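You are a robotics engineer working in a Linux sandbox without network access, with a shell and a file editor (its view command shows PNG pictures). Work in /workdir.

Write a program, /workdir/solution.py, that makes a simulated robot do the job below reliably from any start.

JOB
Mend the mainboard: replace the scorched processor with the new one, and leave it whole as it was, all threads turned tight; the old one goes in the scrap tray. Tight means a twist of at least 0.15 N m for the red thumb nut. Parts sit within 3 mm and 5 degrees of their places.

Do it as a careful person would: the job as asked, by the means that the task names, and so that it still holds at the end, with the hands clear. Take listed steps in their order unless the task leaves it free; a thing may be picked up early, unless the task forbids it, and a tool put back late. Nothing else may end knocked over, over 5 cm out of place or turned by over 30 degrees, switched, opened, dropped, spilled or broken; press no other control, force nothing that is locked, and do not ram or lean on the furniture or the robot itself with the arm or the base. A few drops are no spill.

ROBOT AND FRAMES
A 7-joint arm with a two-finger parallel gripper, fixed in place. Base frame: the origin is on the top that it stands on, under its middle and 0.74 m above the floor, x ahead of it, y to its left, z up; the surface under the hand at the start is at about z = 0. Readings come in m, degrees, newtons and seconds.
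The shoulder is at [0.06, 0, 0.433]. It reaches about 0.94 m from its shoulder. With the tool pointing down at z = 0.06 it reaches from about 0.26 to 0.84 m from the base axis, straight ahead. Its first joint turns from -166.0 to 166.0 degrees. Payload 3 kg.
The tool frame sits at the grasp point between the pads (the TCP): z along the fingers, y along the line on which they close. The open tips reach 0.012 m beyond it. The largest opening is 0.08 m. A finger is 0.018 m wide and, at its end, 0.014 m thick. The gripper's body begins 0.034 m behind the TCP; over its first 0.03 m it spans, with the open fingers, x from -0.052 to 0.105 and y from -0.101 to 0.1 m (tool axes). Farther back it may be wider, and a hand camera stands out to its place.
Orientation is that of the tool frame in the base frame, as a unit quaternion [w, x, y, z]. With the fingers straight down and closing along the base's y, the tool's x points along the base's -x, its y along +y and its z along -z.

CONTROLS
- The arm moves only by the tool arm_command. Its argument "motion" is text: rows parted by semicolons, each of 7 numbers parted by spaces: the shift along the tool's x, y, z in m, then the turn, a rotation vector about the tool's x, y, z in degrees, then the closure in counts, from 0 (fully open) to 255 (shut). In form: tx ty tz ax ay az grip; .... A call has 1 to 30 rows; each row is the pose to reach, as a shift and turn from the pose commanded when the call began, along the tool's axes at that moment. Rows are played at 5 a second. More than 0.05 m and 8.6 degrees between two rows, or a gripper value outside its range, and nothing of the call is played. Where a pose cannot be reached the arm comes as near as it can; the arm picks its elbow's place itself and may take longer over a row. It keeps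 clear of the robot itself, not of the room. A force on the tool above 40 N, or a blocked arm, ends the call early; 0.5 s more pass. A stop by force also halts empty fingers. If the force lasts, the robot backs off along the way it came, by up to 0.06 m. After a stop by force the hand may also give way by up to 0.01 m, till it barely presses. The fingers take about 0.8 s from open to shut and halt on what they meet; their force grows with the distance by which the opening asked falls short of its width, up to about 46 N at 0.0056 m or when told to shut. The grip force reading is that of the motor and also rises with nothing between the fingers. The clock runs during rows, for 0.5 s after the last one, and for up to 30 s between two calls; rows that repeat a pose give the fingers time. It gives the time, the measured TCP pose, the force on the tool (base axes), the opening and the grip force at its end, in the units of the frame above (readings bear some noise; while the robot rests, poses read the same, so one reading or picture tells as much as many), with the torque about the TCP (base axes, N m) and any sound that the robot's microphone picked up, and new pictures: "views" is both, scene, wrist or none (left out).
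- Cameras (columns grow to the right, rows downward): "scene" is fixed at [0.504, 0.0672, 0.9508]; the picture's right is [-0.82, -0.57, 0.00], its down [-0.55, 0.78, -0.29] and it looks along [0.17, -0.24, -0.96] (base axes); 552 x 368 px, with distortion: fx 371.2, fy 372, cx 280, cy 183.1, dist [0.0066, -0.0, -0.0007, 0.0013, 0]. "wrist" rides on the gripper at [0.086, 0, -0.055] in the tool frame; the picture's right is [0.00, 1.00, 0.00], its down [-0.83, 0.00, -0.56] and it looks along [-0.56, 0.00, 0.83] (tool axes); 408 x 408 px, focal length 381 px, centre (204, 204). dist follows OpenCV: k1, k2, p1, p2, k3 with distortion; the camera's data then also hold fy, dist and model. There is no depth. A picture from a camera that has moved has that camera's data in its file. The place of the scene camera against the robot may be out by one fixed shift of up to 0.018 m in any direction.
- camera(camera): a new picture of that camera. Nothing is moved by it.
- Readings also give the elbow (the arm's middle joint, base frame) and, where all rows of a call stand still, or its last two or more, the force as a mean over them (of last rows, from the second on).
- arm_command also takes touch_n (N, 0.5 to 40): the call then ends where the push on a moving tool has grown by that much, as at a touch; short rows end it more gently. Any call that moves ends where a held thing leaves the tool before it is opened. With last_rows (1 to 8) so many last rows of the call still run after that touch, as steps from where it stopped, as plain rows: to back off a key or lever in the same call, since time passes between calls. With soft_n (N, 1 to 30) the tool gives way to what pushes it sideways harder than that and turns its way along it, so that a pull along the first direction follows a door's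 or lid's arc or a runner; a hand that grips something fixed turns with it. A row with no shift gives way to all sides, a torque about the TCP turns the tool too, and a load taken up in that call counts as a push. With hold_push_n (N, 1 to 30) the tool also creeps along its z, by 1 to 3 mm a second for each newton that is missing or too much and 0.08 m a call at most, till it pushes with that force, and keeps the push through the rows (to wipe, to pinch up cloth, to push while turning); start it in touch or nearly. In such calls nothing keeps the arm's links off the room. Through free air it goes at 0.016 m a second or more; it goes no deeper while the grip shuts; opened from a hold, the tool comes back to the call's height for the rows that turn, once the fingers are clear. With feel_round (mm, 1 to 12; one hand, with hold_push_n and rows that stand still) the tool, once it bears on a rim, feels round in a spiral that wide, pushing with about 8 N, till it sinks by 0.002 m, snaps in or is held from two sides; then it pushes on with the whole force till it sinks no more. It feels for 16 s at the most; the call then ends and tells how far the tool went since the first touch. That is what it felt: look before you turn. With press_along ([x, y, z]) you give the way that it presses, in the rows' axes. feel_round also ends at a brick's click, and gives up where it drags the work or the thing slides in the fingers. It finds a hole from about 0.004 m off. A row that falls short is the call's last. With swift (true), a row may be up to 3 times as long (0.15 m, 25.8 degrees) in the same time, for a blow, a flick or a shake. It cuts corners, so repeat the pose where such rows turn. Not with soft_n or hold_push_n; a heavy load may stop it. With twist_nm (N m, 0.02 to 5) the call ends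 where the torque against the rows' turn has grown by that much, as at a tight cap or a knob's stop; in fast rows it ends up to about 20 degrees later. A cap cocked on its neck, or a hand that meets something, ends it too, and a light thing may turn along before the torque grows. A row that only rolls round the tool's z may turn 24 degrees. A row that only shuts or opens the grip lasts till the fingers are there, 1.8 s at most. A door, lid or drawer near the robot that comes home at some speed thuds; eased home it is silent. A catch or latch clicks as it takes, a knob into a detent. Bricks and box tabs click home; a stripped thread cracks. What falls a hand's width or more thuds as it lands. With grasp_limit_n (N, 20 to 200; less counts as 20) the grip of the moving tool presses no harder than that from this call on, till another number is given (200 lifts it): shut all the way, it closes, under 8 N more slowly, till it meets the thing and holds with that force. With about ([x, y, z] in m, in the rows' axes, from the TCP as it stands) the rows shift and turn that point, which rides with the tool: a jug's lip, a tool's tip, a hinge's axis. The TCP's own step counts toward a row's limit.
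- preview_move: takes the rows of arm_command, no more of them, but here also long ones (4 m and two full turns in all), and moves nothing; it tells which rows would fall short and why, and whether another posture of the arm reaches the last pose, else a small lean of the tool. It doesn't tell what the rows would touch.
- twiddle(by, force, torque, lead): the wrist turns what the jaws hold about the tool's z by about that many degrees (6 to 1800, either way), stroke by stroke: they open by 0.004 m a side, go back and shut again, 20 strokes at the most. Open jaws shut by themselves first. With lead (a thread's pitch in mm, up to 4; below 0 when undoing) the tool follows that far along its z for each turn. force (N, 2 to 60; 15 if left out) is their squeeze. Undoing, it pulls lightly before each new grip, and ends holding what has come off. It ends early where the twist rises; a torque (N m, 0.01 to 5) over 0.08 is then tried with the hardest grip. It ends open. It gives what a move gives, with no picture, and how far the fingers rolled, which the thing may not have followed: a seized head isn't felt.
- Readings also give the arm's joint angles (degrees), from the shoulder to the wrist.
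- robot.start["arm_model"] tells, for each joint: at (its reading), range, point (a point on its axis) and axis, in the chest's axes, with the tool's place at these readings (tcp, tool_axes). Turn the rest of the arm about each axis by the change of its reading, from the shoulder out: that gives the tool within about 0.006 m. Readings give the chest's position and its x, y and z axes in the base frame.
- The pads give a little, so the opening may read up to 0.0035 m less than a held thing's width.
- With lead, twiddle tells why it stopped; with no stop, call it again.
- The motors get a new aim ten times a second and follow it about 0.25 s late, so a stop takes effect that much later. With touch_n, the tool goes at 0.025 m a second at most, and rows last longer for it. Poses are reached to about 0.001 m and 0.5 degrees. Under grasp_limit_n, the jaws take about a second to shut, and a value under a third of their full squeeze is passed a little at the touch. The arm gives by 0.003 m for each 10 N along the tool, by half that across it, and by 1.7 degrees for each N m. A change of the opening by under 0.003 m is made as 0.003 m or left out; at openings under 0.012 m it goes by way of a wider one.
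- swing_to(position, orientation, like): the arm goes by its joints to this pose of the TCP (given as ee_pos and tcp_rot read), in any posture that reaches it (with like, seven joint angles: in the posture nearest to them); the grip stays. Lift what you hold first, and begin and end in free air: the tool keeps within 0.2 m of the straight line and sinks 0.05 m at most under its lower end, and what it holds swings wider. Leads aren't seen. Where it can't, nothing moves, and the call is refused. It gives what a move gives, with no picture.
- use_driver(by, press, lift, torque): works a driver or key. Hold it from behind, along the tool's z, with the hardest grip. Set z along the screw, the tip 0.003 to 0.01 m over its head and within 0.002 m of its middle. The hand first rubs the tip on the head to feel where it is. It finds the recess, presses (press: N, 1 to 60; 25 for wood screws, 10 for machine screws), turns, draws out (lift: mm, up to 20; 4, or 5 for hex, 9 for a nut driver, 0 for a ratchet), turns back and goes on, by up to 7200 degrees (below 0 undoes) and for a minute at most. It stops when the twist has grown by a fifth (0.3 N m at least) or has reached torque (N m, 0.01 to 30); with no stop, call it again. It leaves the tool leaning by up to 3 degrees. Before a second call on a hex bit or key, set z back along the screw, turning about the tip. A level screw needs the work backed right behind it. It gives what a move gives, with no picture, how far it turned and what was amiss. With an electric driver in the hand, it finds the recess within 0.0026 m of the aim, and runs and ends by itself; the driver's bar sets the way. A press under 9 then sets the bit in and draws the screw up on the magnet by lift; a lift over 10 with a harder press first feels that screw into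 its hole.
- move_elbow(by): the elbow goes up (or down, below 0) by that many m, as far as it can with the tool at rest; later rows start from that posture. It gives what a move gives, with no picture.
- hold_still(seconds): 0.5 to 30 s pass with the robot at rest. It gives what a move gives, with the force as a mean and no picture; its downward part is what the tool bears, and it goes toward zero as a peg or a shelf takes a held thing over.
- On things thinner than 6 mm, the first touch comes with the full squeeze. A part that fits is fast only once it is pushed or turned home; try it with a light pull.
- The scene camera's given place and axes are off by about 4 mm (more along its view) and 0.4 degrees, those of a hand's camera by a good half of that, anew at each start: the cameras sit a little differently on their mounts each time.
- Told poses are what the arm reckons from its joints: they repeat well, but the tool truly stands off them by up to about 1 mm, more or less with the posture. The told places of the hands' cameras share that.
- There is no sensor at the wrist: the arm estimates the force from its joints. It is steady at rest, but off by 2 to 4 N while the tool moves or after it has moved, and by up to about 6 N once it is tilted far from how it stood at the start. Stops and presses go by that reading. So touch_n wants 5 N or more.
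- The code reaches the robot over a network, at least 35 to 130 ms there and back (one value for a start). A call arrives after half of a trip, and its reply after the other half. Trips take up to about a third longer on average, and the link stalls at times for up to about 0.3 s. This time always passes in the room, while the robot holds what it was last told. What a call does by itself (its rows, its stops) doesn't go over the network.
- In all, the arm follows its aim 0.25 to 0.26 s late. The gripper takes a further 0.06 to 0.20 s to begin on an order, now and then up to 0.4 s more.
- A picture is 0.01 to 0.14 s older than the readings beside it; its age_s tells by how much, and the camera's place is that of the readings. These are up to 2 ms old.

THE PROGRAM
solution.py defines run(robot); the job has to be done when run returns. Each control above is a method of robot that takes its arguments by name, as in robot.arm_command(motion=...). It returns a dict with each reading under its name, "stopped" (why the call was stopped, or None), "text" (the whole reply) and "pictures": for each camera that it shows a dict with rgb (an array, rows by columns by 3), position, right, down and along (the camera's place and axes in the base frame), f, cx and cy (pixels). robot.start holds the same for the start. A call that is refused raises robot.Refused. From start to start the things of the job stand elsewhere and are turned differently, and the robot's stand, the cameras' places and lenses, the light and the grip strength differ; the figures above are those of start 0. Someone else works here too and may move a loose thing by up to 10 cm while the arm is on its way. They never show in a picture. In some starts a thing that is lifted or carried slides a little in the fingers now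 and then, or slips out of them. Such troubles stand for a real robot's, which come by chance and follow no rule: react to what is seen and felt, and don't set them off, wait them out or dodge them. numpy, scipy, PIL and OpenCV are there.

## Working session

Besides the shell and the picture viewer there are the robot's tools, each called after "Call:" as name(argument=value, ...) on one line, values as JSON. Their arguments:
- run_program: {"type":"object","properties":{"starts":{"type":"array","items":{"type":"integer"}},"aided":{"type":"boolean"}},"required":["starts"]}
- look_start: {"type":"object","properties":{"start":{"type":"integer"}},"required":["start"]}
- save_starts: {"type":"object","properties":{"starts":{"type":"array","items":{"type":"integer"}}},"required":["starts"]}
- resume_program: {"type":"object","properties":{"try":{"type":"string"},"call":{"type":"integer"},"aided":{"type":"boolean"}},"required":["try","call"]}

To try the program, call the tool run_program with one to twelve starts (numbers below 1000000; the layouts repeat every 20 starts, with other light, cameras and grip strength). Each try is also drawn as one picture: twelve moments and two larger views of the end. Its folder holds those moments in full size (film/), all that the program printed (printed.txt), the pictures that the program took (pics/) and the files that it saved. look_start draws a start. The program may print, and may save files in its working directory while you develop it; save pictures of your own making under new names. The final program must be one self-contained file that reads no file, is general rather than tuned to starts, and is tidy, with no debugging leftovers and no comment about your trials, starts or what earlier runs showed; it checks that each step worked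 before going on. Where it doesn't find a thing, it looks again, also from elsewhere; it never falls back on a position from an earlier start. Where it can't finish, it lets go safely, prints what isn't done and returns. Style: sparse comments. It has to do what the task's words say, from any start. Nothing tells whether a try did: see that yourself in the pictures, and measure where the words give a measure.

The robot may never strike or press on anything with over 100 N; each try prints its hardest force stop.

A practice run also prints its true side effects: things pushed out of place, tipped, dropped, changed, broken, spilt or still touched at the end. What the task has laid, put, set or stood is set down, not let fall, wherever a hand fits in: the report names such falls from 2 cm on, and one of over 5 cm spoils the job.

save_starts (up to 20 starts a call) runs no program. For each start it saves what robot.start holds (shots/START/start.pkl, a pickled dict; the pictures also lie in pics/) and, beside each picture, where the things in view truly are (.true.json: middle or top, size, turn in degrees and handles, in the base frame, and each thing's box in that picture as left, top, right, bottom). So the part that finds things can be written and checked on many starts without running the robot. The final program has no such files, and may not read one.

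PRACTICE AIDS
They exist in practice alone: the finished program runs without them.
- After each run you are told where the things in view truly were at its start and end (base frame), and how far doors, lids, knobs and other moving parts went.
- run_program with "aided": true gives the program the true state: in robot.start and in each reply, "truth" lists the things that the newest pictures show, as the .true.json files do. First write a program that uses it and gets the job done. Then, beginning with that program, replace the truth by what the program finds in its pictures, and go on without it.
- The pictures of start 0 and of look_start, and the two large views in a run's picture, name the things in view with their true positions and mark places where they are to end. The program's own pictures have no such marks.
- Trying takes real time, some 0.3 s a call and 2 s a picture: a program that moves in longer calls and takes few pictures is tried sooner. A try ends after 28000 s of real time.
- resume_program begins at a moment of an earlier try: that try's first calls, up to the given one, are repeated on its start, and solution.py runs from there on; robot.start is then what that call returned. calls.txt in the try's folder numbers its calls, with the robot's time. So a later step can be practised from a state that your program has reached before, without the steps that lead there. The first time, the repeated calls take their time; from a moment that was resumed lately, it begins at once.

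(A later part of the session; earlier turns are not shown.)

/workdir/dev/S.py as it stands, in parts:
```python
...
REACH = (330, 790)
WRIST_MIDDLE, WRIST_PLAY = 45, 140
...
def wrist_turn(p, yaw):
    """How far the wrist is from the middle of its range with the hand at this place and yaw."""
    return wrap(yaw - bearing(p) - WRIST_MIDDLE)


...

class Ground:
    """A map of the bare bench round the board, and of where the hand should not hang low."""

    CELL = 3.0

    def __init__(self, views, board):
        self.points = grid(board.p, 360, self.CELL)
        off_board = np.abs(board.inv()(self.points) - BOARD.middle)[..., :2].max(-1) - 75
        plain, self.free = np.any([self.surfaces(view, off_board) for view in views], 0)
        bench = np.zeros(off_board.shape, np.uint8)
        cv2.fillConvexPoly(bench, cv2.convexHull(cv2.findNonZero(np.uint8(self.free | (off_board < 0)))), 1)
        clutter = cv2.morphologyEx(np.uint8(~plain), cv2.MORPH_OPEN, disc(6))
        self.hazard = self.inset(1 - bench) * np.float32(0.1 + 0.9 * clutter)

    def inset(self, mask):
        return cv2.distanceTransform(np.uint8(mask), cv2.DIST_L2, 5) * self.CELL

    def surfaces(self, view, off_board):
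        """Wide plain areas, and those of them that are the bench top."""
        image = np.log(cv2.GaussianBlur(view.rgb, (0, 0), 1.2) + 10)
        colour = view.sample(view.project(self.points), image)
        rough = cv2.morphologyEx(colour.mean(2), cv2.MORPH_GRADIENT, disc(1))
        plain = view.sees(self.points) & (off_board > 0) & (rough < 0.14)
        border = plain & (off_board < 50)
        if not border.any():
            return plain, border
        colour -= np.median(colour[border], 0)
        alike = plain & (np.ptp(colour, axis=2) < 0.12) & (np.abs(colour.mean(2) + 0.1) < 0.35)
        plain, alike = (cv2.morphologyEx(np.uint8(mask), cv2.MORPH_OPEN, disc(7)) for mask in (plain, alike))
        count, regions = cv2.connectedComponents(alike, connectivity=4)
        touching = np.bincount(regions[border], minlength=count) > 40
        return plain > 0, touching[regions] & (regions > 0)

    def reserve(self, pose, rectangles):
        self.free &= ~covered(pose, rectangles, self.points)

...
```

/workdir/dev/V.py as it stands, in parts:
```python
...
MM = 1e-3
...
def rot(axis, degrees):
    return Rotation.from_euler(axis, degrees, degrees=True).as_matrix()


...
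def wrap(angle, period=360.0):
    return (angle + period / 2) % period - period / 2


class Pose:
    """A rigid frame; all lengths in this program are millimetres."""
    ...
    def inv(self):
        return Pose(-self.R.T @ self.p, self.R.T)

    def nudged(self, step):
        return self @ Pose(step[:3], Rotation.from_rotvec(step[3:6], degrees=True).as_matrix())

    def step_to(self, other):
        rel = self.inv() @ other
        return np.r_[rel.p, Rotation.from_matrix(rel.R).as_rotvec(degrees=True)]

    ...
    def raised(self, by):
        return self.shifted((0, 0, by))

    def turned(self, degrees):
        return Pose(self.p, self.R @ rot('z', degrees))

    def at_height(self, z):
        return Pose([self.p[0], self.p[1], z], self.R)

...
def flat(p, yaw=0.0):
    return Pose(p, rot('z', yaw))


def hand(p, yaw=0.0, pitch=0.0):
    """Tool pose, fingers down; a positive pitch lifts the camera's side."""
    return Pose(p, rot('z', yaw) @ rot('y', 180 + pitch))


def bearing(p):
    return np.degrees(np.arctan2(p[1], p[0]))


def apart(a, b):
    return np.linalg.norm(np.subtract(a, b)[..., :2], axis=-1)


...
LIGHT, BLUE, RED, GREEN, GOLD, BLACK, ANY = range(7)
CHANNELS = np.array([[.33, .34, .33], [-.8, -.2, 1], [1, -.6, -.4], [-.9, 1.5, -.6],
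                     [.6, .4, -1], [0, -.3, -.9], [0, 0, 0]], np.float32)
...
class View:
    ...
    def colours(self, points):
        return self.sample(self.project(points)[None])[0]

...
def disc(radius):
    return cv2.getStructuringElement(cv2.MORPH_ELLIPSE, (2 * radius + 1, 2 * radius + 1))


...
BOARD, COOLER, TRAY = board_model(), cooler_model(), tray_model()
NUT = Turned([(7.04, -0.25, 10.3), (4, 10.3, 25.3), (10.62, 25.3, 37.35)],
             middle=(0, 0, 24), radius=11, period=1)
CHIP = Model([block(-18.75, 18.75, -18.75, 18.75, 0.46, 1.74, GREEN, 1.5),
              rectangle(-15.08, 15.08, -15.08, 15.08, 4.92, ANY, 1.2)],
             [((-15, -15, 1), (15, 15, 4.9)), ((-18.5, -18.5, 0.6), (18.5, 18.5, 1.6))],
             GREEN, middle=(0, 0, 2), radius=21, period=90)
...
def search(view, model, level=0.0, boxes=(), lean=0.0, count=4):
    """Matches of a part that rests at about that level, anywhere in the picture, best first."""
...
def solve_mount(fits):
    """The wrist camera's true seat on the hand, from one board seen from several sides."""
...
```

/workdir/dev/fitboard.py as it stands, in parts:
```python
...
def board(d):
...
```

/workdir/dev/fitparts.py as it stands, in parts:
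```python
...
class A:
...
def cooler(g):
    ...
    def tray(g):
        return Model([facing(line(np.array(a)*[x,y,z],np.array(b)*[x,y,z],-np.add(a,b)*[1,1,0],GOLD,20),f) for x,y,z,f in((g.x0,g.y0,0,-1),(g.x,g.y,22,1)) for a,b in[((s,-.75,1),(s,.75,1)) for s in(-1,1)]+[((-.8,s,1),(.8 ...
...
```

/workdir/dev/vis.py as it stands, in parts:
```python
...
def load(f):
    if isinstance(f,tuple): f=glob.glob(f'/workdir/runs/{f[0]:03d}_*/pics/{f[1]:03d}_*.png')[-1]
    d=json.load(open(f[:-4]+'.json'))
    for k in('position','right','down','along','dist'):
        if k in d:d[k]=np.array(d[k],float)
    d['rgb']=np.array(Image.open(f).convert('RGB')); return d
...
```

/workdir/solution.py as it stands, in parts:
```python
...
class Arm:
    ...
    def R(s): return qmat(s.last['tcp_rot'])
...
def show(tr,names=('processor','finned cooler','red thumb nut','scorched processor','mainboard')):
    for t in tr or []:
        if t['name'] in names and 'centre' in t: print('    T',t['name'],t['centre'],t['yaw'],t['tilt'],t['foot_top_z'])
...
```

View /workdir/pics/m.png

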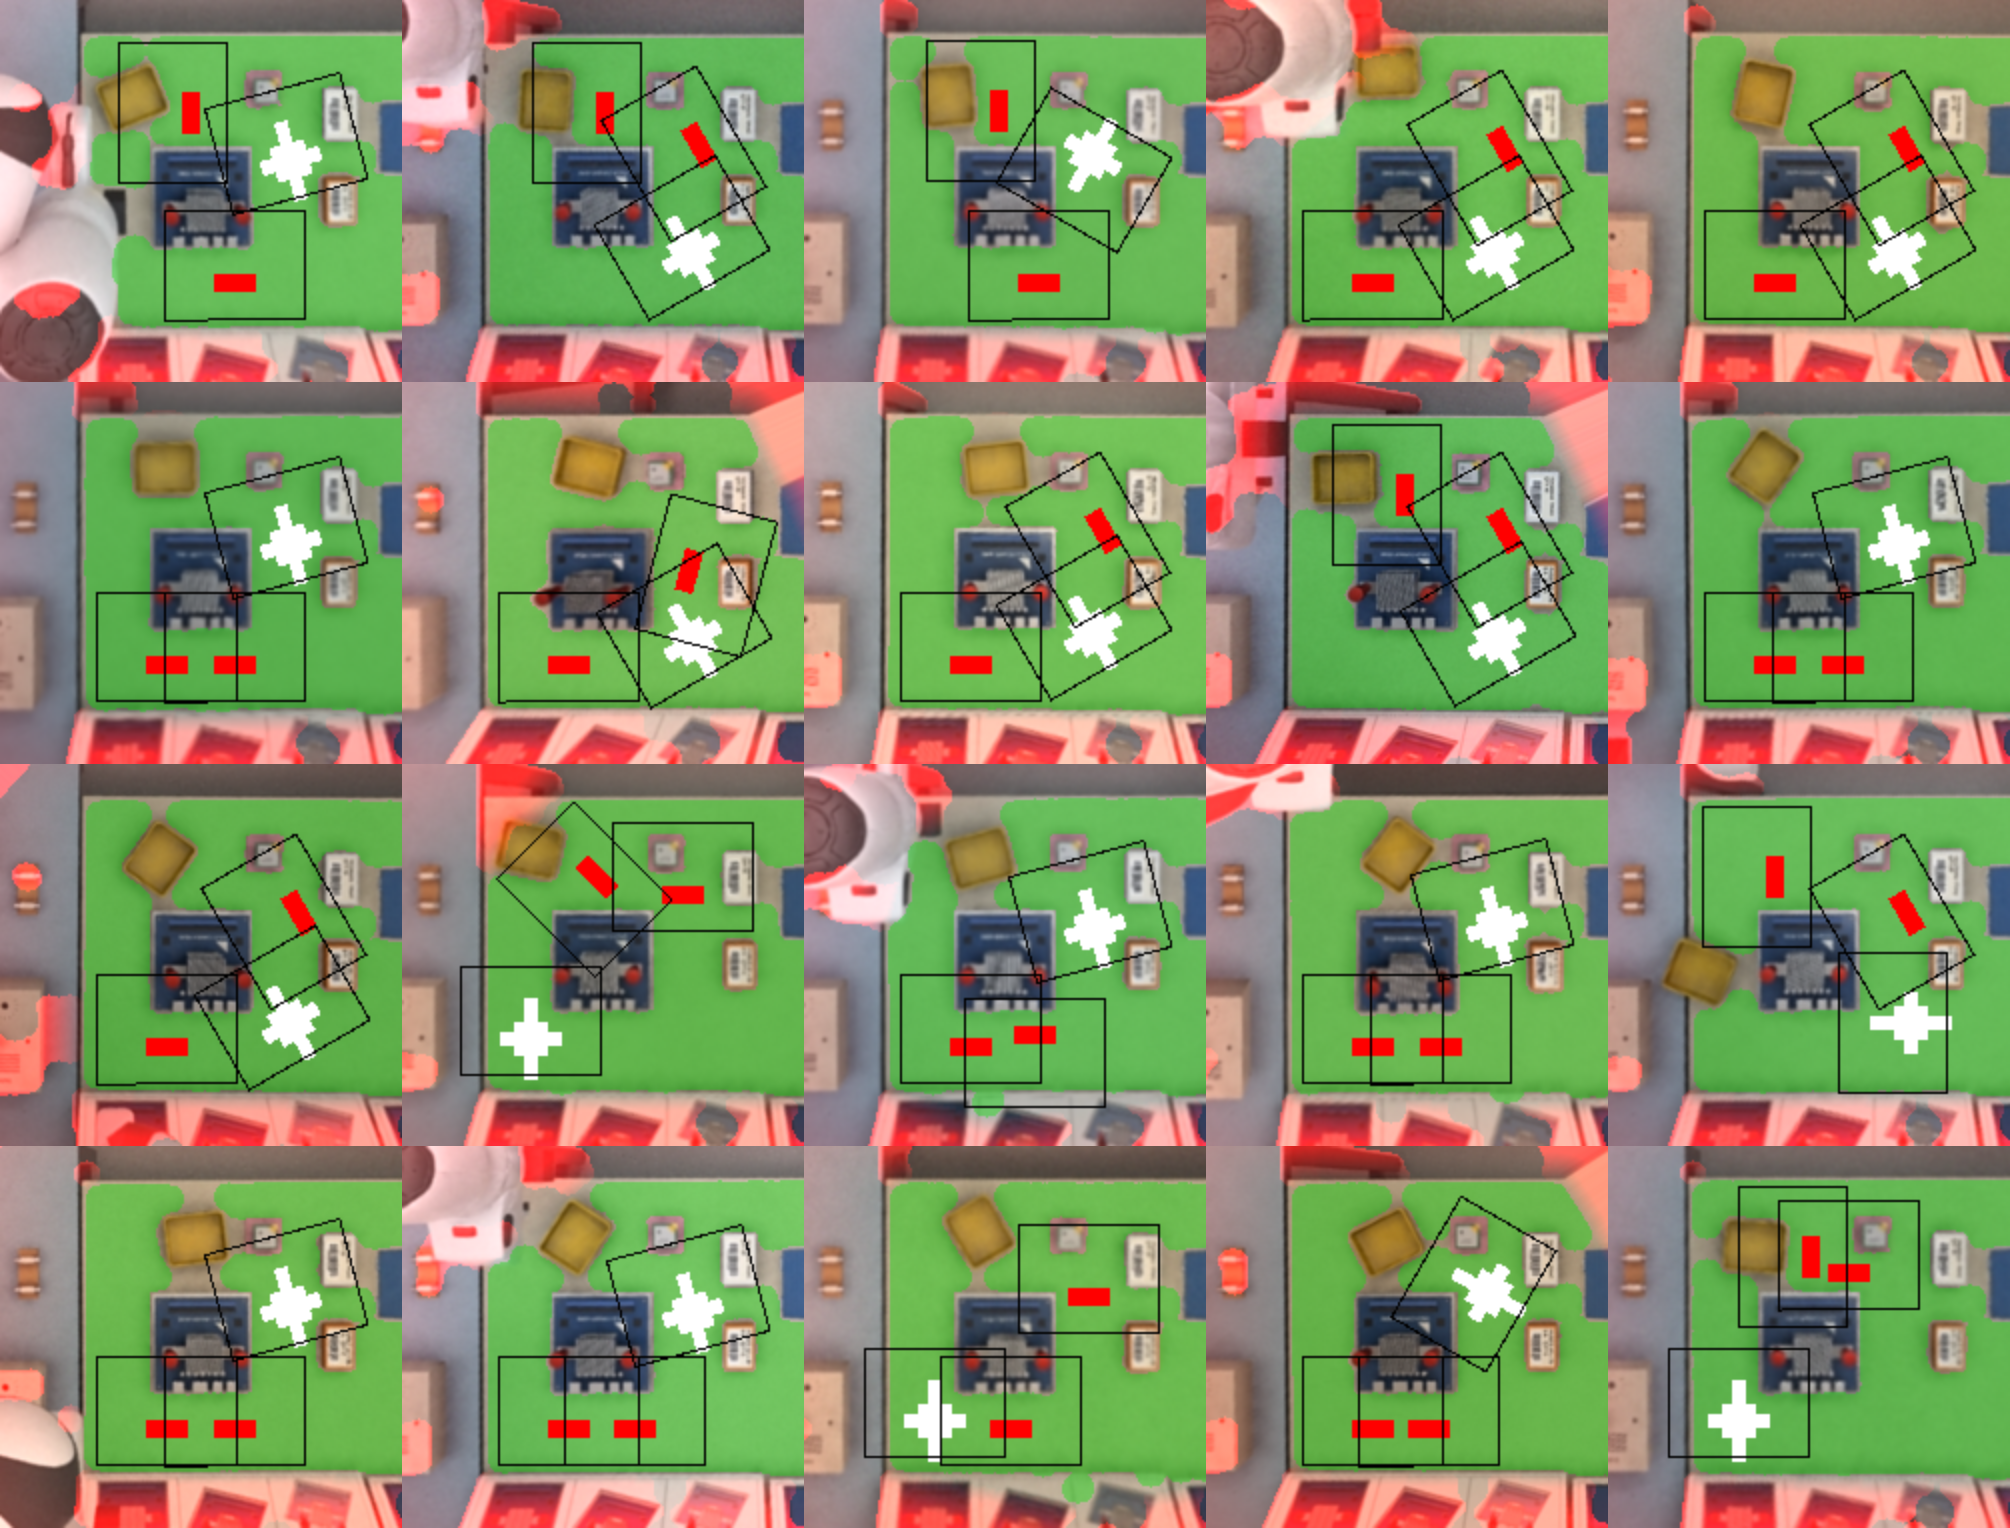

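```bash
cd /workdir && python - <<'E'
p='/workdir/src/f_ground.py'; s=open(p).read()
s=s.replace('''        bench = np.zeros(off_board.shape, np.uint8)
        cv2.fillConvexPoly(bench, cv2.convexHull(cv2.findNonZero(np.uint8(self.free | (off_board < 0)))), 1)
        clutter = cv2.morphologyEx(np.uint8(~plain), cv2.MORPH_OPEN, disc(6))
        self.hazard = self.inset(1 - bench) * np.float32(0.1 + 0.9 * clutter)
''','''        bench = opened(self.free | (off_board < 10), 12)
        cv2.fillConvexPoly(bench, cv2.convexHull(cv2.findNonZero(bench)), 1)
        clutter = cv2.dilate(opened(~plain & (bench == 0), 6), disc(4))
        self.hazard = self.inset(1 - cv2.erode(bench, disc(4))) * np.float32(0.1 + 0.9 * clutter)
''').replace('''        plain, alike = (cv2.morphologyEx(np.uint8(mask), cv2.MORPH_OPEN, disc(7)) for mask in (plain, alike))
        count, regions = cv2.connectedComponents(alike, connectivity=4)
''','''        count, regions = cv2.connectedComponents(opened(alike, 7), connectivity=4)
''').replace("return plain > 0, touching","return opened(plain, 7) > 0, touching")
s=s.replace('''class Ground:''','''def opened(mask, radius):
    return cv2.morphologyEx(np.uint8(mask), cv2.MORPH_OPEN, disc(radius))


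class Ground:''')
open(p,'w').write(s)
E
cat > src/g_arm.py <<'E'
# ---------------------------------------------------------------- the arm

class Mishap(Exception):
    """A step went wrong, and may be tried again."""


class Stuck(Exception):
    """The job cannot go on."""


class Arm:
    def __init__(self, robot):
        self.robot, self.reading = robot, robot.start
        self.closure = self.counts(self.width)
        self.mount = np.zeros(6)
        self.held_width = None

    @staticmethod
    def counts(width):
        return int(np.clip(round(255 * (1 - width / 80)), 0, 255))

    @property
    def pose(self):
        w, x, y, z = self.reading['tcp_rot']
        return Pose(np.array(self.reading['ee_pos']) / MM, Rotation.from_quat([x, y, z, w]).as_matrix())

    @property
    def width(self):
        return self.reading['width'] / MM

    @property
    def yaw(self):
        """The hand's yaw, counted on past a half turn as the wrist joint is."""
        rough = bearing(self.pose.p) - self.reading['joint angles'][6]
        return rough + wrap(self.pose.yaw - rough)

    def view(self, camera='wrist'):
        picture = self.robot.camera(camera=camera)['pictures'][camera]
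        return View(picture, self.mount, self.pose, self.width) if camera == 'wrist' else View(picture)

    def play(self, steps, **options):
        rows = (' '.join(f'{v:.5f}' for v in np.multiply(step, [MM, MM, MM, 1, 1, 1])) for step in steps)
        motion = '; '.join(f'{row} {self.closure}' for row in rows)
        self.reading = self.robot.arm_command(motion=motion, **options)
        stopped = self.reading['stopped']
        if self.held_width and self.width < self.held_width - 4:
            self.held_width = None
            raise Mishap('the part slipped out of the fingers')
        if 'out of reach' in self.reading['text']:
            raise Mishap('a pose was out of reach')
        if stopped and not {'touch_n', 'twist_nm'} & set(options):
            raise Mishap(stopped)
        return stopped

    def go(self, target, stride=40.0, **options):
        """Move in a straight line, turning the way that the wrist has room for."""
        start, yaw = self.pose, self.yaw
        turn = wrap(target.yaw - yaw)
        if abs(turn) > 5:
            turn = bearing(target.p) + WRIST_MIDDLE + wrist_turn(target.p, target.yaw) - yaw
        lean = Rotation.from_matrix((rot('z', turn) @ start.R).T @ target.R).as_rotvec(degrees=True)
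        way = target.p - start.p
        count = int(max(np.linalg.norm(way) / stride, (abs(turn) + np.linalg.norm(lean)) / 8)) + 1
        path = [Pose(start.p + k * way, rot('z', k * turn) @ start.R).nudged(np.r_[0, 0, 0, k * lean])
                for k in np.linspace(0, 1, count + 1)]
        for first in range(0, count, 22):
            stopped = self.play([path[first].step_to(pose) for pose in path[first + 1:first + 23]], **options)
            if stopped:
                return stopped
        return None

    def rise(self, by, stride=20.0, **options):
        return self.go(self.pose.raised(by), stride, **options)

    def travel(self, target, height):
        """Reach a pose by way of a level stretch at that height or more."""
        if self.pose.p[2] < height - 2:
            self.go(self.pose.at_height(height))
        self.go(target.at_height(max(height, target.p[2])), 25 if self.held_width else 40)
        if target.p[2] < height:
            self.go(target)

    def settle(self, target, tolerance=0.3):
        for gain in (1, 0.8, 0.6, 0.6, 0.5, 0.5, 0.5, 0.5):
            error = self.pose.step_to(target)
            if np.hypot(*error[:2]) < tolerance and abs(error[2]) < 1 and np.abs(error[3:]).max() < 0.5:
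                return
            self.go(self.pose.nudged(gain * error), 10)
            tolerance += 0.02

    def lower(self, z, beyond=0.0):
        """Feel the way straight down; tell how far above z a touch ended it, if one did."""
        touch = None
        if self.pose.p[2] > z + 16 and self.go(self.pose.at_height(z + 13), 3, touch_n=7):
            touch = self.pose.p[2] - z
        for _ in range(4):
            if not self.go(self.pose.at_height(z - beyond), 1, touch_n=5):
                return None
            earlier, touch = touch, self.pose.p[2] - z
            if touch < 0.7 or (earlier is not None and earlier - touch < 0.5):
                break
        return touch

    def jaws(self, width):
        self.held_width = None
        if self.closure != self.counts(width) or abs(self.width - width) > 3:
            self.closure = self.counts(width)
            self.play([np.zeros(6)])

    def grasp(self, squeeze):
        self.closure = 255
        self.play([np.zeros(6)], grasp_limit_n=squeeze)
        self.held_width = self.width if self.width > 2 else None

    def twiddle(self, **options):
        self.held_width = None
        self.reading = self.robot.twiddle(**options)
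        self.closure = 255 if self.reading['gripper_force'] > 5 else self.counts(self.width)
        return self.reading['stopped'] or ''


E
cat > src/h_bench.py <<'E'
# ---------------------------------------------------------------- keeping track of things

STUD_TIP, CHIP_SEAT, COOLER_SEAT, NUT_SEAT, NUT_PERCH = 41.0, 21.7, 26.7, 31.7, 36.0
TRAY_FLOOR, BOARD_TOP, STAND_TOP = 4.0, 13.6, 15.0
LIKELY, SURE = 0.5, 0.62

Hold = namedtuple('Hold', 'width opening squeeze height turns footprint')
NUT_HOLD = Hold(21, 36, 30, 35.0, range(0, 360, 30), [(-14, 14, -33, 33)])
CHIP_HOLD = Hold(36.7, 46, 22, 9.6, (-90, 90), [(-38, 38, -38, 38)])
COOLER_HOLD = Hold(52, 64, 35, 21.0, (0, 180), [(-61, 61, -10, 10), (-27, 27, -27, 27), (-11, 11, -47, 47)])


class Part:
    def __init__(self, name, model, hold=None, seat=None):
        self.name, self.model, self.hold, self.seat = name, model, hold, seat
        self.pose = None
        self.mounted = False


class Bench:
    """Where the board and its parts are, and how to see that again."""

    def __init__(self, arm):
        self.arm = arm
        self.board, self.tray = Part('mainboard', BOARD), Part('scrap tray', TRAY)
        self.cooler = Part('cooler', COOLER, COOLER_HOLD, Pose((0, 0, COOLER_SEAT)))
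        self.old, self.new = (Part(name + ' processor', CHIP, CHIP_HOLD, Pose((0, 0, CHIP_SEAT)))
                              for name in ('scorched', 'new'))
        self.nuts = [Part(name + ' nut', NUT, NUT_HOLD, Pose((x, 0, NUT_SEAT)))
                     for name, x in (('first', -50), ('second', 50))]
        self.parts = [self.cooler, self.old, self.new] + self.nuts
        self.load, self.grip = None, None

    def pose_of(self, part):
        return self.arm.pose @ self.grip if part is self.load else part.pose

    def boxes(self, but):
        return [solid for part in self.parts if part is not but and part.pose
                for solid in part.model.boxes(self.pose_of(part), 3 if part is self.load else 1)]

    def set_board(self, pose):
        for part in self.parts:
            if part.mounted:
                part.pose = pose @ (self.board.pose.inv() @ part.pose if part.pose else part.seat)
        self.board.pose = pose

    def travel(self, target):
        """Go there just high enough for the fingers and their load to clear what is on the way."""
        way = np.linspace(self.arm.pose.p, target.p, 30)
        sweep = max(self.arm.width / 2 + 35, 65 if self.load is self.cooler else 0)
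        hang = max(12, self.grip.p[2] + 2) if self.load else 12
        height = STUD_TIP + hang
        for part in [self.cooler] + self.nuts:
            if part.pose and part is not self.load:
                gap = apart(way, part.pose.p).min() - 1.4 * part.model.radius
                top = part.pose.p[2] + max(high[2] for _, high in part.model.solids)
                if gap < sweep:
                    height = max(height, top + (12 if self.load in self.nuts and gap > 15 else hang))
        self.arm.travel(target, height + 7)

    def gaze(self, point, yaw, height):
        """A picture from that height over a point, with the point in its middle."""
        back = 0.68 * (height + 55) - 86
        self.travel(hand(flat(point, yaw)((-max(back, 0), 0, height)), yaw))
        return self.arm.view()

    def wide_views(self, centre):
        ahead = flat(centre * [1, 1, 0], bearing(centre))
        if self.load:
            yield self.arm.view('scene')
        yield self.gaze(ahead.p, ahead.yaw, 370)
        yield self.arm.view('scene')
        for shift, turn in (((-90, 0, 0), 0), ((0, 110, 0), 35), ((0, -110, 0), -35), ((110, 0, 0), 0)):
            yield self.gaze(ahead(shift), ahead.yaw + turn, 330)

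    def scout(self):
        """Places where the board may be, before anything is known of it."""
        if self.arm.pose.p[2] < 360:
            self.arm.go(self.arm.pose.at_height(370))
        for heading in (None, 0, -35, 35, -70, 70):
            if heading is not None:
                self.arm.go(hand(flat((0, 0, 370), heading)((380, 0, 0)), heading))
            for camera in ('scene', 'wrist'):
                for match in search(self.arm.view(camera), BOARD, count=5):
                    if match.score > LIKELY and apart(match.pose.p, 0) < REACH[1] + 30:
                        yield match.pose.p

    def survey(self):
        """Find the board, and learn from it how the camera sits on the hand."""
        for place in self.scout():
            matches = search(next(self.wide_views(place)), BOARD, count=2)
            if matches and matches[0].score > SURE:
                break
        else:
            raise Stuck('the mainboard is nowhere to be seen')
        for part in self.parts:
            part.mounted = part is not self.new
        self.set_board(matches[0].pose)
        fits = matches[0].fits
        for turn, height in ((-120, 140), (-45, 110), (35, 140), (115, 120)):
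            yaw = bearing(place) + WRIST_MIDDLE + turn
            self.travel(hand(self.board.pose.raised(height).p, yaw))
            match = track([self.arm.view()], BOARD, self.board.pose, (5, 5, 3, 1, 1, 2),
                          self.boxes(self.board), 16)
            if match.score > LIKELY:
                fits += match.fits
        if len(fits) < 4:
            raise Mishap('the board was not seen from all sides')
        self.arm.mount, pose = solve_mount(fits)
        self.set_board(flat(pose.p, pose.yaw))

    def watch_board(self, view):
        """Measure the board in a picture; tell whether it still is about where it was."""
        before = self.board.pose
        match = track([view], BOARD, before, (3, 3, 0, 0, 0, 2), self.boxes(self.board))
        if match.score > LIKELY:
            self.set_board(match.pose)
            return apart(match.pose.p, before.p) < 8
        for wide in self.wide_views(before.p):
            for match in search(wide, BOARD, before.p[2], count=3):
                if match.score > SURE:
                    self.set_board(match.pose.at_height(before.p[2]))
                    return False
        raise Stuck('the mainboard is nowhere to be seen')

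    def over_board(self, tool):
        """Bring the tool to a pose in the board's frame, and measure the board from there."""
        for _ in range(4):
            self.travel(self.board.pose @ tool)
            view = self.arm.view()
            if self.watch_board(view):
                return view
            tool = tool.raised(15)
        raise Mishap('the board could not be measured')

    def is_twin(self, part, pose):
        return any(other is not part and other.model is part.model and other.pose
                   and apart(self.pose_of(other).p, pose.p) < 20 for other in self.parts)

    def whereabouts(self, part):
        """Poses that a loose part may have: where it was left, then what wider looks show."""
        if part.pose:
            yield part.pose
        level = STAND_TOP if part.model is CHIP else 0
        for view in self.wide_views((part.pose or self.board.pose).p):
            for match in search(view, part.model, level):
                if match.score > LIKELY and not self.is_twin(part, match.pose):
                    yield match.pose

    def locate(self, part, yaw_for):
        """Measure a loose part from close above, the hand at the yaw that suits its pose."""
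        for guess in self.whereabouts(part):
            if not REACH[0] - 60 < apart(guess.p, 0) < REACH[1] + 50:
                continue
            height = part.hold.height + 55 if part.hold else 110
            self.travel(hand(guess.raised(height).p, yaw_for(guess)))
            view = self.arm.view()
            match = track([view], part.model, guess, (5, 5, 0, 0, 0, 5), self.boxes(part),
                          5 if part is self.cooler else 14)
            if match.score > SURE:
                part.pose = match.pose
                return view
        raise Stuck(f'the {part.name} is nowhere to be seen')

    def watch_load(self, view):
        """Measure where the held part sits in the fingers."""
        model, guess = self.load.model, view.tool @ self.grip
        match = track([view], model, guess, (0.7, 0.7, 0.15, 0.2, 0.2, 0.5), reach=6, frame=view.tool)
        slid = track([view], model, guess, (4, 0.7, 4, 0.5, 10, 0.5), reach=24, frame=view.tool)
        if slid.score > match.score + 0.1:
            match = slid
        if match.score > LIKELY:
            self.grip = view.tool.inv() @ match.pose
        return match.score > LIKELY


def gold_corner_first(view, pose):
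    """A processor's pose, turned so that its gold corner lies toward its +x and +y."""
    corner = np.array([(12.5, 12.5, 4.9), (9, 13, 4.9), (13, 9, 4.9), (11, 11, 4.9)])
    poses = [pose.turned(turn) for turn in range(0, 360, 90)]
    gold = np.array([view.colours(each(corner)).mean(0) @ CHANNELS[GOLD] for each in poses])
    second, first = np.sort(gold)[-2:]
    if first < second + 12:
        raise Mishap('the gold corner of the processor is not to be seen')
    return poses[gold.argmax()]


E
cat > src/i_job.py <<'E'
# ---------------------------------------------------------------- the job

PITCH, TIGHTENING = 0.7, 0.25


class Job(Bench):
    def __init__(self, arm):
        super().__init__(arm)
        self.ground, self.spots = None, {}

    def plan_parking(self, part):
        """Look for bare bench for a part, leaving room for the cooler."""
        views = self.wide_views(self.board.pose.p)
        self.ground = Ground([next(views)], self.board.pose)
        if part is not self.cooler and self.cooler.mounted:
            self.choose_spot(self.cooler)
        self.choose_spot(part)

    def choose_spot(self, part):
        studs = [self.board.pose(nut.seat.p) for nut in self.nuts] if part in self.nuts else []
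        near = flat(self.board.pose(part.seat.p), self.board.pose.yaw)
        spot = self.ground.spot(part.hold.footprint, near, studs)
        if spot is None:
            raise Stuck(f'there is no room on the bench for the {part.name}')
        self.ground.reserve(spot, np.add(part.hold.footprint, (-5, 5, -15, 15)))
        self.spots[part] = spot

    def grip_turn(self, part, *poses):
        """The way to hold a part that leaves the wrist room at all these poses."""
        def strain(turn):
            return max(WRIST_PLAY, *(abs(wrist_turn(pose.p, pose.yaw + turn)) for pose in poses))
        return min(part.hold.turns, key=strain)

    def close_on(self, part, tool):
        """Bring the open fingers down round a part."""
        self.arm.settle(tool.raised(min(part.model.middle[2], 12) + 10), 0.45)
        touch = self.arm.lower(tool.p[2])
        if touch is not None:
            self.arm.rise(0.8 if touch < 4 else 30)
            if touch >= 4:
                raise Mishap(f'the fingers met something beside the {part.name}')

    def take(self, part):
        self.arm.grasp(part.hold.squeeze)
        if abs(self.arm.width - part.hold.width) > 2.5:
            self.arm.jaws(part.hold.opening)
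            raise Mishap(f'the fingers did not get the {part.name}')
        self.load, self.grip = part, self.arm.pose.inv() @ part.pose
        self.grip.p[1] = 0
        part.mounted = False
        self.arm.rise(15, 2.5)

    def pick(self, part, destination):
        self.arm.jaws(part.hold.opening)
        if part.mounted:
            turn = self.grip_turn(part, part.pose, destination)
            self.over_board(part.seat @ hand((0, 0, part.hold.height + 55), turn))
        else:
            view = self.locate(part, lambda pose: pose.yaw + self.grip_turn(part, pose, destination))
            if part is self.new:
                part.pose = gold_corner_first(view, part.pose)
            turn = self.grip_turn(part, part.pose, destination)
        tool = part.pose @ hand((0, 0, part.hold.height), turn)
        if abs(wrap(tool.yaw - self.arm.yaw)) > 5 or apart(tool.p, self.arm.pose.p) > 3:
            self.travel(tool.raised(55))
        self.close_on(part, tool)
        self.take(part)

    def release(self):
        part = self.load
        part.pose = self.pose_of(part)
        self.load = None
        self.arm.jaws(part.hold.opening)
        self.arm.rise(35, 10)

    def set_down(self, place):
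        """Stand the load on a level surface; tell whether that was where it should be."""
        part = self.load
        self.travel((place @ self.grip.inv()).raised(40))
        self.watch_load(self.arm.view())
        tool = place @ self.grip.inv()
        self.arm.go(tool.raised(35))
        touch = self.arm.lower(tool.p[2], beyond=8)
        if touch is None or touch > 7:
            self.arm.go(tool.raised(45))
            return False
        self.release()
        part.pose = flat(part.pose.p, part.pose.yaw).at_height(place.p[2])
        return True

    def park(self, part):
        for _ in range(4):
            if self.set_down(self.spots[part]):
                return
            self.choose_spot(part)
        raise Stuck(f'the {part.name} could not be set down')

    def insert(self, seat, entry):
        """Lower the load into its seat on the board, from where it begins to enter."""
        part = self.load
        for _ in range(4):
            self.watch_load(self.over_board((seat @ self.grip.inv()).raised(entry + 28)))
            tool = self.board.pose @ seat @ self.grip.inv()
            self.arm.settle(tool.raised(entry + 2))
            touch = self.arm.lower(tool.p[2], beyond=5)
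            if touch is not None and touch < 1.5:
                self.release()
                part.pose, part.mounted = self.board.pose @ seat, True
                return
            self.arm.rise(12, 3)
        raise Mishap(f'the {part.name} does not go into its place')

    def confirm_seated(self, part, turn):
        view = self.over_board(part.seat @ hand((0, 0, 75), turn))
        seat = self.board.pose @ part.seat
        match = track([view], part.model, seat, (2, 2, 1, 2, 2, 2), self.boxes(part), 5)
        if part.model is CHIP:
            match = match._replace(pose=gold_corner_first(view, match.pose))
        off = seat.step_to(match.pose)
        if match.score < LIKELY or np.linalg.norm(off[:3]) > 2 or np.linalg.norm(off[3:]) > 3:
            part.mounted = False
            raise Mishap(f'the {part.name} does not sit right')

    def engage(self, nut):
        """Centre the open fingers round a nut on its stud; tell how high it sits."""
        self.arm.jaws(NUT_HOLD.opening)
        turn = bearing(nut.pose.p) + 30 - self.board.pose.yaw
        view = self.over_board(hand(nut.seat.raised(90).p, turn))
        match = track([view], NUT, nut.pose, (0.2, 0.2, 3, 0, 0, 0), self.boxes(nut), 8)
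        if match.score < LIKELY:
            nut.mounted = False
            raise Mishap(f'the {nut.name} is not on its stud')
        height = match.pose.p[2] - self.board.pose.p[2]
        nut.pose = self.board.pose @ nut.seat.at_height(height)
        tool = self.board.pose @ hand(nut.seat.at_height(max(67.8, height + 33)).p, turn)
        self.close_on(nut, tool)
        self.arm.settle(tool, 0.35)
        return height

    def remove_nut(self, nut):
        if self.load is not nut:
            self.plan_parking(nut)
        for _ in range(8):
            if not nut.mounted:
                break
            self.engage(nut)
            self.arm.twiddle(by=-1800, lead=-PITCH, force=25)
            if self.arm.closure == 255 and abs(self.arm.width - NUT_HOLD.width) < 2.5:
                nut.pose = flat(self.board.pose(nut.seat.at_height(NUT_PERCH + 1).p), self.arm.yaw)
                self.take(nut)
        else:
            raise Stuck(f'the {nut.name} does not come off')
        if self.load is not nut:
            self.pick(nut, self.spots[nut])
        self.park(nut)

    def remove_cooler(self):
        if self.load is not self.cooler:
            self.plan_parking(self.cooler)
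            self.pick(self.cooler, self.spots[self.cooler])
        self.park(self.cooler)

    def scrap_old(self):
        def over_tray(pose):
            return pose.yaw + self.grip_turn(self.old, pose)

        if self.load is not self.old:
            self.locate(self.tray, over_tray)
            self.pick(self.old, self.old.pose)
        self.locate(self.tray, over_tray)
        tool = hand(self.tray.pose.p, over_tray(self.tray.pose))
        if not self.set_down(flat(self.tray.pose.raised(TRAY_FLOOR).p, (tool @ self.grip).yaw)):
            raise Mishap('the floor of the tray was not felt')

    def fit_new(self):
        if self.load is not self.new:
            self.pick(self.new, self.board.pose)
        self.insert(self.new.seat, 5.5)
        self.confirm_seated(self.new, self.arm.yaw - self.board.pose.yaw)

    def fit_cooler(self):
        if self.load is not self.cooler:
            self.pick(self.cooler, self.board.pose)
        self.insert(self.cooler.seat, 12)
        self.confirm_seated(self.cooler, self.grip_turn(self.new, self.board.pose))

    def fit_nut(self, nut):
        if not nut.mounted:
            if self.load is not nut:
                self.pick(nut, nut.pose)
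            perch = nut.seat.at_height(NUT_PERCH)
            turn = bearing(self.board.pose.p) + 30 - self.board.pose.yaw
            self.insert(perch.turned((hand((0, 0, 0), turn) @ self.grip).yaw), 5)
        for _ in range(8):
            self.engage(nut)
            if self.arm.twiddle(by=1800, lead=PITCH, force=20, torque=0.08):
                return
        raise Stuck(f'the {nut.name} does not run down its stud')

    def tighten(self, nut):
        self.engage(nut)
        self.arm.twiddle(by=720, lead=PITCH, force=30, torque=TIGHTENING)

    def steps(self):
        first, second = self.nuts
        return [('find the mainboard', self.survey),
                ('take off the first nut', lambda: self.remove_nut(first)),
                ('take off the second nut', lambda: self.remove_nut(second)),
                ('lift off the cooler', self.remove_cooler),
                ('put the scorched processor in the scrap tray', self.scrap_old),
                ('seat the new processor', self.fit_new),
                ('put the cooler back', self.fit_cooler),
                ('screw on the first nut', lambda: self.fit_nut(first)),
                ('screw on the second nut', lambda: self.fit_nut(second)),
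                ('tighten the first nut', lambda: self.tighten(first)),
                ('tighten the second nut', lambda: self.tighten(second))]

    def attempt(self, step):
        for _ in range(5):
            try:
                return step()
            except (Mishap, self.arm.robot.Refused) as mishap:
                print('Trying again:', mishap)
                if self.load and not self.arm.held_width:
                    self.load.pose, self.load = self.pose_of(self.load), None
        raise Stuck('it went wrong too often')

    def withdraw(self):
        self.arm.go(self.arm.pose.at_height(250))


def run(robot):
    job = Job(Arm(robot))
    steps = job.steps()
    try:
        while steps:
            job.attempt(steps[0][1])
            print('Done:', steps.pop(0)[0])
    except Stuck as reason:
        print(f'Stopped: {reason}. Not done:', '; '.join(name for name, _ in steps))
    job.withdraw()
E
cat > src/z_dev.py <<'E'


# ================================================================ DEV ONLY
import sys as _sys, pickle as _pickle, traceback as _tb, json as _json
np.set_printoptions(suppress=True, precision=2, linewidth=200)
_NAMES = ('processor', 'finned cooler', 'red thumb nut', 'scorched processor', 'mainboard', 'scrap tray', 'chip stand')
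_LOG = open('log.txt', 'w')
_print = print
def print(*a): _print(*a); _print('##', *a, file=_LOG, flush=True)
def _log(*a): _print(*a, file=_LOG, flush=True)
def _where():
    return '>'.join(f.name for f in _tb.extract_stack() if f.filename == _where.__code__.co_filename and not f.name.startswith(('_', '<', 'run', 'attempt', 'play')))
class _Spy:
    def __init__(s, r):
        s.r = r; s.start = r.start; s.Refused = r.Refused; s.n = 0; s.seen = {}; s.views = {}; s.last = r.start; s.hook = None
    def __getattr__(s, name):
        def _call(**k):
            r = getattr(s.r, name)(**k); s.n += 1
            if name == 'camera':
                _log(s.n, 'PIC', k['camera'], _where())
                s.views[s.n] = dict(p=s.last['ee_pos'], q=s.last['tcp_rot'], w=s.last['width'], where=_where(), truth=r.get('truth'), mount=list(_J[0].arm.mount))
                for t in r.get('truth') or []:
                    if t['name'] in _NAMES and 'centre' in t:
                        key = (t['name'], tuple(t['centre']), t['tilt'], tuple(t['foot_top_z']), round(t['yaw']) % 360)
                        if key not in s.seen:
                            s.seen[key] = 1; _log('      T', t['name'], np.round(np.array(t['centre']) * 1e3), t['yaw'], t['tilt'], t['foot_top_z'])
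                return r
            s.last = r
            q = r['tcp_rot']; P = Pose(np.array(r['ee_pos']) * 1e3, Rotation.from_quat([q[1], q[2], q[3], q[0]]).as_matrix())
            extra = ' | '.join(l[:150] for l in r['text'].split('\n') if not l.startswith(('chest', 'elbow', 'truth', 'time', 'ee_pos', 'tcp_rot', 'force:', 'torque', 'width', 'gripper_f', 'joint', 'mean force')))
            o = {a: b for a, b in k.items() if a != 'motion'}
            _log(s.n, f"t{r['time']:.0f}", _where(), o or '', np.round(P.p, 1), f"y{P.yaw:.1f} tl{180 - P.tilt:.1f} F{r['force']} Tz{r['torque'][2]} w{r['width'] * 1e3:.1f}/{r['gripper_force']} q3,7 {r['joint angles'][2]:.0f},{r['joint angles'][6]:.0f}", extra.replace('the force on the tool changed by as much as was asked; the commanded pose', 'TOUCH')[:260])
            if s.hook: s.hook(s, r)
            return s.last
        return _call
_track = track
def track(views, model, guess, freedom, boxes=(), reach=12, frame=None):
    m = _track(views, model, guess, freedom, boxes, reach, frame)
    name = {id(v): k for k, v in globals().items() if k in ('BOARD', 'NUT', 'CHIP', 'COOLER', 'TRAY')}[id(model)]
    caller = _sys._getframe(1).f_code.co_name
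    if caller.startswith('<'): caller = _sys._getframe(2).f_code.co_name
    f = frame or guess
    if m.score > 0.45 or caller not in ('search',):
        _log('      fit', caller, name, f'{m.score:.2f}/{m.fits[-1].expected}', np.round(m.pose.p, 2), f'y{m.pose.yaw:.2f} tl{m.pose.tilt:.1f}', 'd', f.step_to(m.pose @ guess.inv() @ f))
    return m
_J = []
_init = Job.__init__
def _init2(self, arm):
    _init(self, arm); _J.append(self)
Job.__init__ = _init2
_attempt = Job.attempt
_STATES = {}
def _attempt2(self, step):
    robot = self.arm.robot; self.arm.robot = None; reading = self.arm.reading; self.arm.reading = None
    def _flat(o):
        if isinstance(o, Pose): return ('P', o.p.tolist(), o.R.tolist())
        return o
    _STATES[robot.n] = dict(mount=list(self.arm.mount), closure=self.arm.closure, parts={p.name: (_flat(p.pose), p.mounted) for p in self.parts + [self.board, self.tray]})
    self.arm.robot = robot; self.arm.reading = reading
    _log('==== STEP', len(_STATES) - 1, 'at call', robot.n)
    return _attempt(self, step)
Job.attempt = _attempt2
_run = run
def run(robot):
    spy = _Spy(robot)
    try:
        if '_setup' in globals(): _setup(spy)
        _run(spy)
    except Exception:
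        _log(_tb.format_exc()); _print(_tb.format_exc())
    finally:
        _json.dump(spy.views, open('views.json', 'w')); _json.dump(_STATES, open('states.json', 'w'))
E
cat > dev/build.sh <<'E'
cd /workdir; cat src/[a-e]_*.py > dev/V.py; cat src/[a-y]_*.py > dev/S.py
if [ "$1" = dev ]; then cat dev/S.py src/z_dev.py $2 $3 > solution.py; fi
if [ "$1" = final ]; then cp dev/S.py solution.py; fi
python -c "import ast;ast.parse(open('/workdir/solution.py').read())"
E
sh dev/build.sh dev; cd dev; python -c "import S; print('ok')"; python -c "
import pickle; d=pickle.load(open('/workdir/shots/0/start.pkl','rb')); print(d.keys()); print({k:(v if k!='rgb' else 0) for k,v in d['pictures']['wrist'].items()})"
```

```text
ok
dict_keys(['stopped', 'text', 'time', 'ee_pos', 'tcp_rot', 'force', 'torque', 'width', 'gripper_force', 'joint angles', 'elbow', 'chest position', 'chest axes', 'pictures', 'arm_model'])
{'position': array([ 0.3761, -0.1488,  0.3245]), 'right': array([-0.001 ,  1.    , -0.0011]), 'down': array([0.8265, 0.0014, 0.5628]), 'along': array([ 5.628e-01, -3.000e-04, -8.265e-01]), 'f': 381.2, 'cx': 204.0, 'cy': 204.0, 'age_s': 0.038, 'rgb': 0}
```

Call:
run_program(starts=[11,3], aided=true)

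```text
start 11: the program ran to its end; ended at 869 s after 426 calls; force stops 0; side effects: pc nut1 is still touched; picture: runs/011_start11/film.png
truly, at the start (base frame, m): processor middle [0.725, -0.185, 0.018], turned 180.0 degrees; finned cooler middle [0.63, -0.353, 0.04], turned -180.0 degrees; red thumb nut middle [0.68, -0.353, 0.051], turned -180.0 degrees; red thumb nut middle [0.58, -0.353, 0.051], turned -180.0 degrees; scorched processor middle [0.63, -0.353, 0.024], turned 180.0 degrees; scrap tray top [0.523, -0.178, 0.004], turned 167.0 degrees; orange relay middle [0.235, -0.327, 0.014], turned 180.0 degrees; dimmer cover middle [0.297, -0.445, 0.041], turned 180.0 degrees; triac module middle [0.235, -0.275, 0.017], turned 180.0 degrees; dimmer chassis middle [0.065, -0.306, 0.029], turned 180.0 degrees; screw rack middle [0.065, -0.447, 0.006], turned 180.0 degrees; cross screwdriver middle [0.065, -0.5, 0.015], turned -180.0 degrees; triac module middle [0.235, -0.215, 0.017], turned 180.0 degrees; ring choke middle [0.3, -0.275, 0.007], turned -180.0 degrees; leaflet middle [0.065, -0.639, 0.133], turned 180.0 degrees; ring choke middle [0.3, -0.215, 0.007], turned -180.0 degrees
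truly, at the end (base frame, m): finned cooler middle [0.634, -0.351, 0.04], turned 179.0 degrees; red thumb nut middle [0.552, -0.476, 0.019], turned 80.0 degrees; red thumb nut middle [0.585, -0.349, 0.235], turned 26.0 degrees; scorched processor middle [0.523, -0.178, 0.007], turned -13.0 degrees; scrap tray top [0.523, -0.177, 0.004], turned 167.0 degrees; mainboard middle [0.633, -0.343, 0.02], turned 179.0 degrees; scrap tray middle [0.523, -0.177, 0.011], turned 167.0 degrees; chip stand middle [0.725, -0.185, 0.008], turned 180.0 degrees; leaflet middle [0.66, -0.639, 0.133], turned 180.0 degrees; fuse rest middle [0.37, -0.24, 0.005], turned 180.0 degrees; orange fuse carton middle [0.835, -0.35, 0.009], turned -90.0 degrees; cartridge fuse middle [0.37, -0.219, 0.011], turned -180.0 degrees; white triac carton middle [0.835, -0.22, 0.009], turned -90.0 degrees; dimmer cover middle [0.297, -0.445, 0.041], turned 180.0 degrees; ring choke middle [0.3, -0.215, 0.007], turned -180.0 degrees; orange relay middle [0.235, -0.327, 0.014], turned 180.0 degrees
truly, parts that move: blue mailer right inner wall turns from 90 (shut) to 0 (open) degrees: 0 at the start, 0 to 0 on the way, 0 at the end; blue mailer right wall top turns from 90 (shut) to 0 (open) degrees: 0 at the start, 0 to 0 on the way, 0 at the end; blue mailer right back ear turns from 90 (shut) to 0 (open) degrees: 0 at the start, 0 to 0 on the way, 0 at the end; blue mailer right outer wall turns from 90 (shut) to 0 (open) degrees: -0 at the start, -0 to -0 on the way, -0 at the end; blue mailer right front ear turns from 90 (shut) to 0 (open) degrees: -0 at the start, -0 to -0 on the way, -0 at the end
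Done: find the mainboard
Done: take off the first nut
Done: take off the second nut
Done: lift off the cooler
Done: put the scorched processor in the scrap tray
Done: seat the new processor
Done: put the cooler back
Trying again: the first nut does not go into its place
Trying again: the first nut does not go into its place
Trying again: the first nut does not go into its place
Trying again: the first nut does not go into its place
Trying again: the first nut does not go into its place
Stopped: it went wrong too often. Not done: screw on the first nut; screw on the second nut; tighten the first nut; tighten the second nut

start 3: the program ran to its end; ended at 1195 s after 375 calls; force stops 0; side effects: none; picture: runs/011_start3/film.png
truly, at the start (base frame, m): processor middle [0.625, -0.135, 0.018], turned 180.0 degrees; finned cooler middle [0.53, -0.303, 0.04], turned -180.0 degrees; red thumb nut middle [0.58, -0.303, 0.051], turned -180.0 degrees; red thumb nut middle [0.48, -0.303, 0.051], turned -180.0 degrees; scrap tray top [0.503, -0.105, 0.004], turned -178.0 degrees; scrap tray middle [0.503, -0.105, 0.011], turned -178.0 degrees; chip stand middle [0.625, -0.135, 0.008], turned 180.0 degrees; mainboard middle [0.53, -0.295, 0.02], turned -180.0 degrees; white triac carton middle [0.735, -0.17, 0.009], turned -90.0 degrees; cartridge fuse middle [0.27, -0.169, 0.011], turned -180.0 degrees; fuse rest middle [0.27, -0.19, 0.005], turned 180.0 degrees; cartridge fuse middle [0.27, -0.213, 0.011], turned -180.0 degrees; orange fuse carton middle [0.735, -0.3, 0.009], turned -90.0 degrees
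truly, at the end (base frame, m): finned cooler middle [0.529, -0.304, 0.04], turned 180.0 degrees; red thumb nut middle [0.58, -0.304, 0.051], turned 84.0 degrees; scorched processor middle [0.504, -0.106, 0.007], turned -178.0 degrees; scrap tray top [0.504, -0.106, 0.004], turned -178.0 degrees; mainboard middle [0.53, -0.295, 0.02], turned 180.0 degrees; orange fuse carton middle [0.735, -0.3, 0.009], turned -90.0 degrees; chip stand middle [0.625, -0.135, 0.008], turned -180.0 degrees; white triac carton middle [0.735, -0.17, 0.009], turned -90.0 degrees; scrap tray middle [0.504, -0.106, 0.011], turned -178.0 degrees; leaflet middle [0.56, -0.589, 0.133], turned 180.0 degrees; blue mailer right inner wall middle [0.829, -0.209, 0.002], turned to 0.0 degrees (shut 90.0, open 0.0); blue mailer right wall top middle [0.862, -0.209, 0.002], turned to 0.0 degrees (shut 90.0, open 0.0); cartridge fuse middle [0.27, -0.213, 0.011], turned -180.0 degrees; blue mailer right back ear middle [0.905, -0.295, 0.002], turned to 0.0 degrees (shut 90.0, open 0.0); fuse rest middle [0.27, -0.19, 0.005], turned 180.0 degrees; blue mailer right outer wall middle [0.896, -0.209, 0.002], turned to -0.0 degrees (shut 90.0, open 0.0)
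truly, parts that move: blue mailer right inner wall turns from 90 (shut) to 0 (open) degrees: 0 at the start, 0 to 0 on the way, 0 at the end; blue mailer right wall top turns from 90 (shut) to 0 (open) degrees: 0 at the start, 0 to 0 on the way, 0 at the end; blue mailer right back ear turns from 90 (shut) to 0 (open) degrees: 0 at the start, 0 to 0 on the way, 0 at the end; blue mailer right lid wing turns from 90 (shut) to 0 (open) degrees: 0 at the start, 0 to 0 on the way, 0 at the end; blue mailer right outer wall turns from 90 (shut) to 0 (open) degrees: -0 at the start, -0 to -0 on the way, -0 at the end; blue mailer right front ear turns from 90 (shut) to 0 (open) degrees: -0 at the start, -0 to -0 on the way, -0 at the end
Done: find the mainboard
Done: take off the first nut
Done: take off the second nut
Done: lift off the cooler
Done: put the scorched processor in the scrap tray
Done: seat the new processor
Done: put the cooler back
Done: screw on the first nut
Done: screw on the second nut
Done: tighten the first nut
Done: tighten the second nut
```

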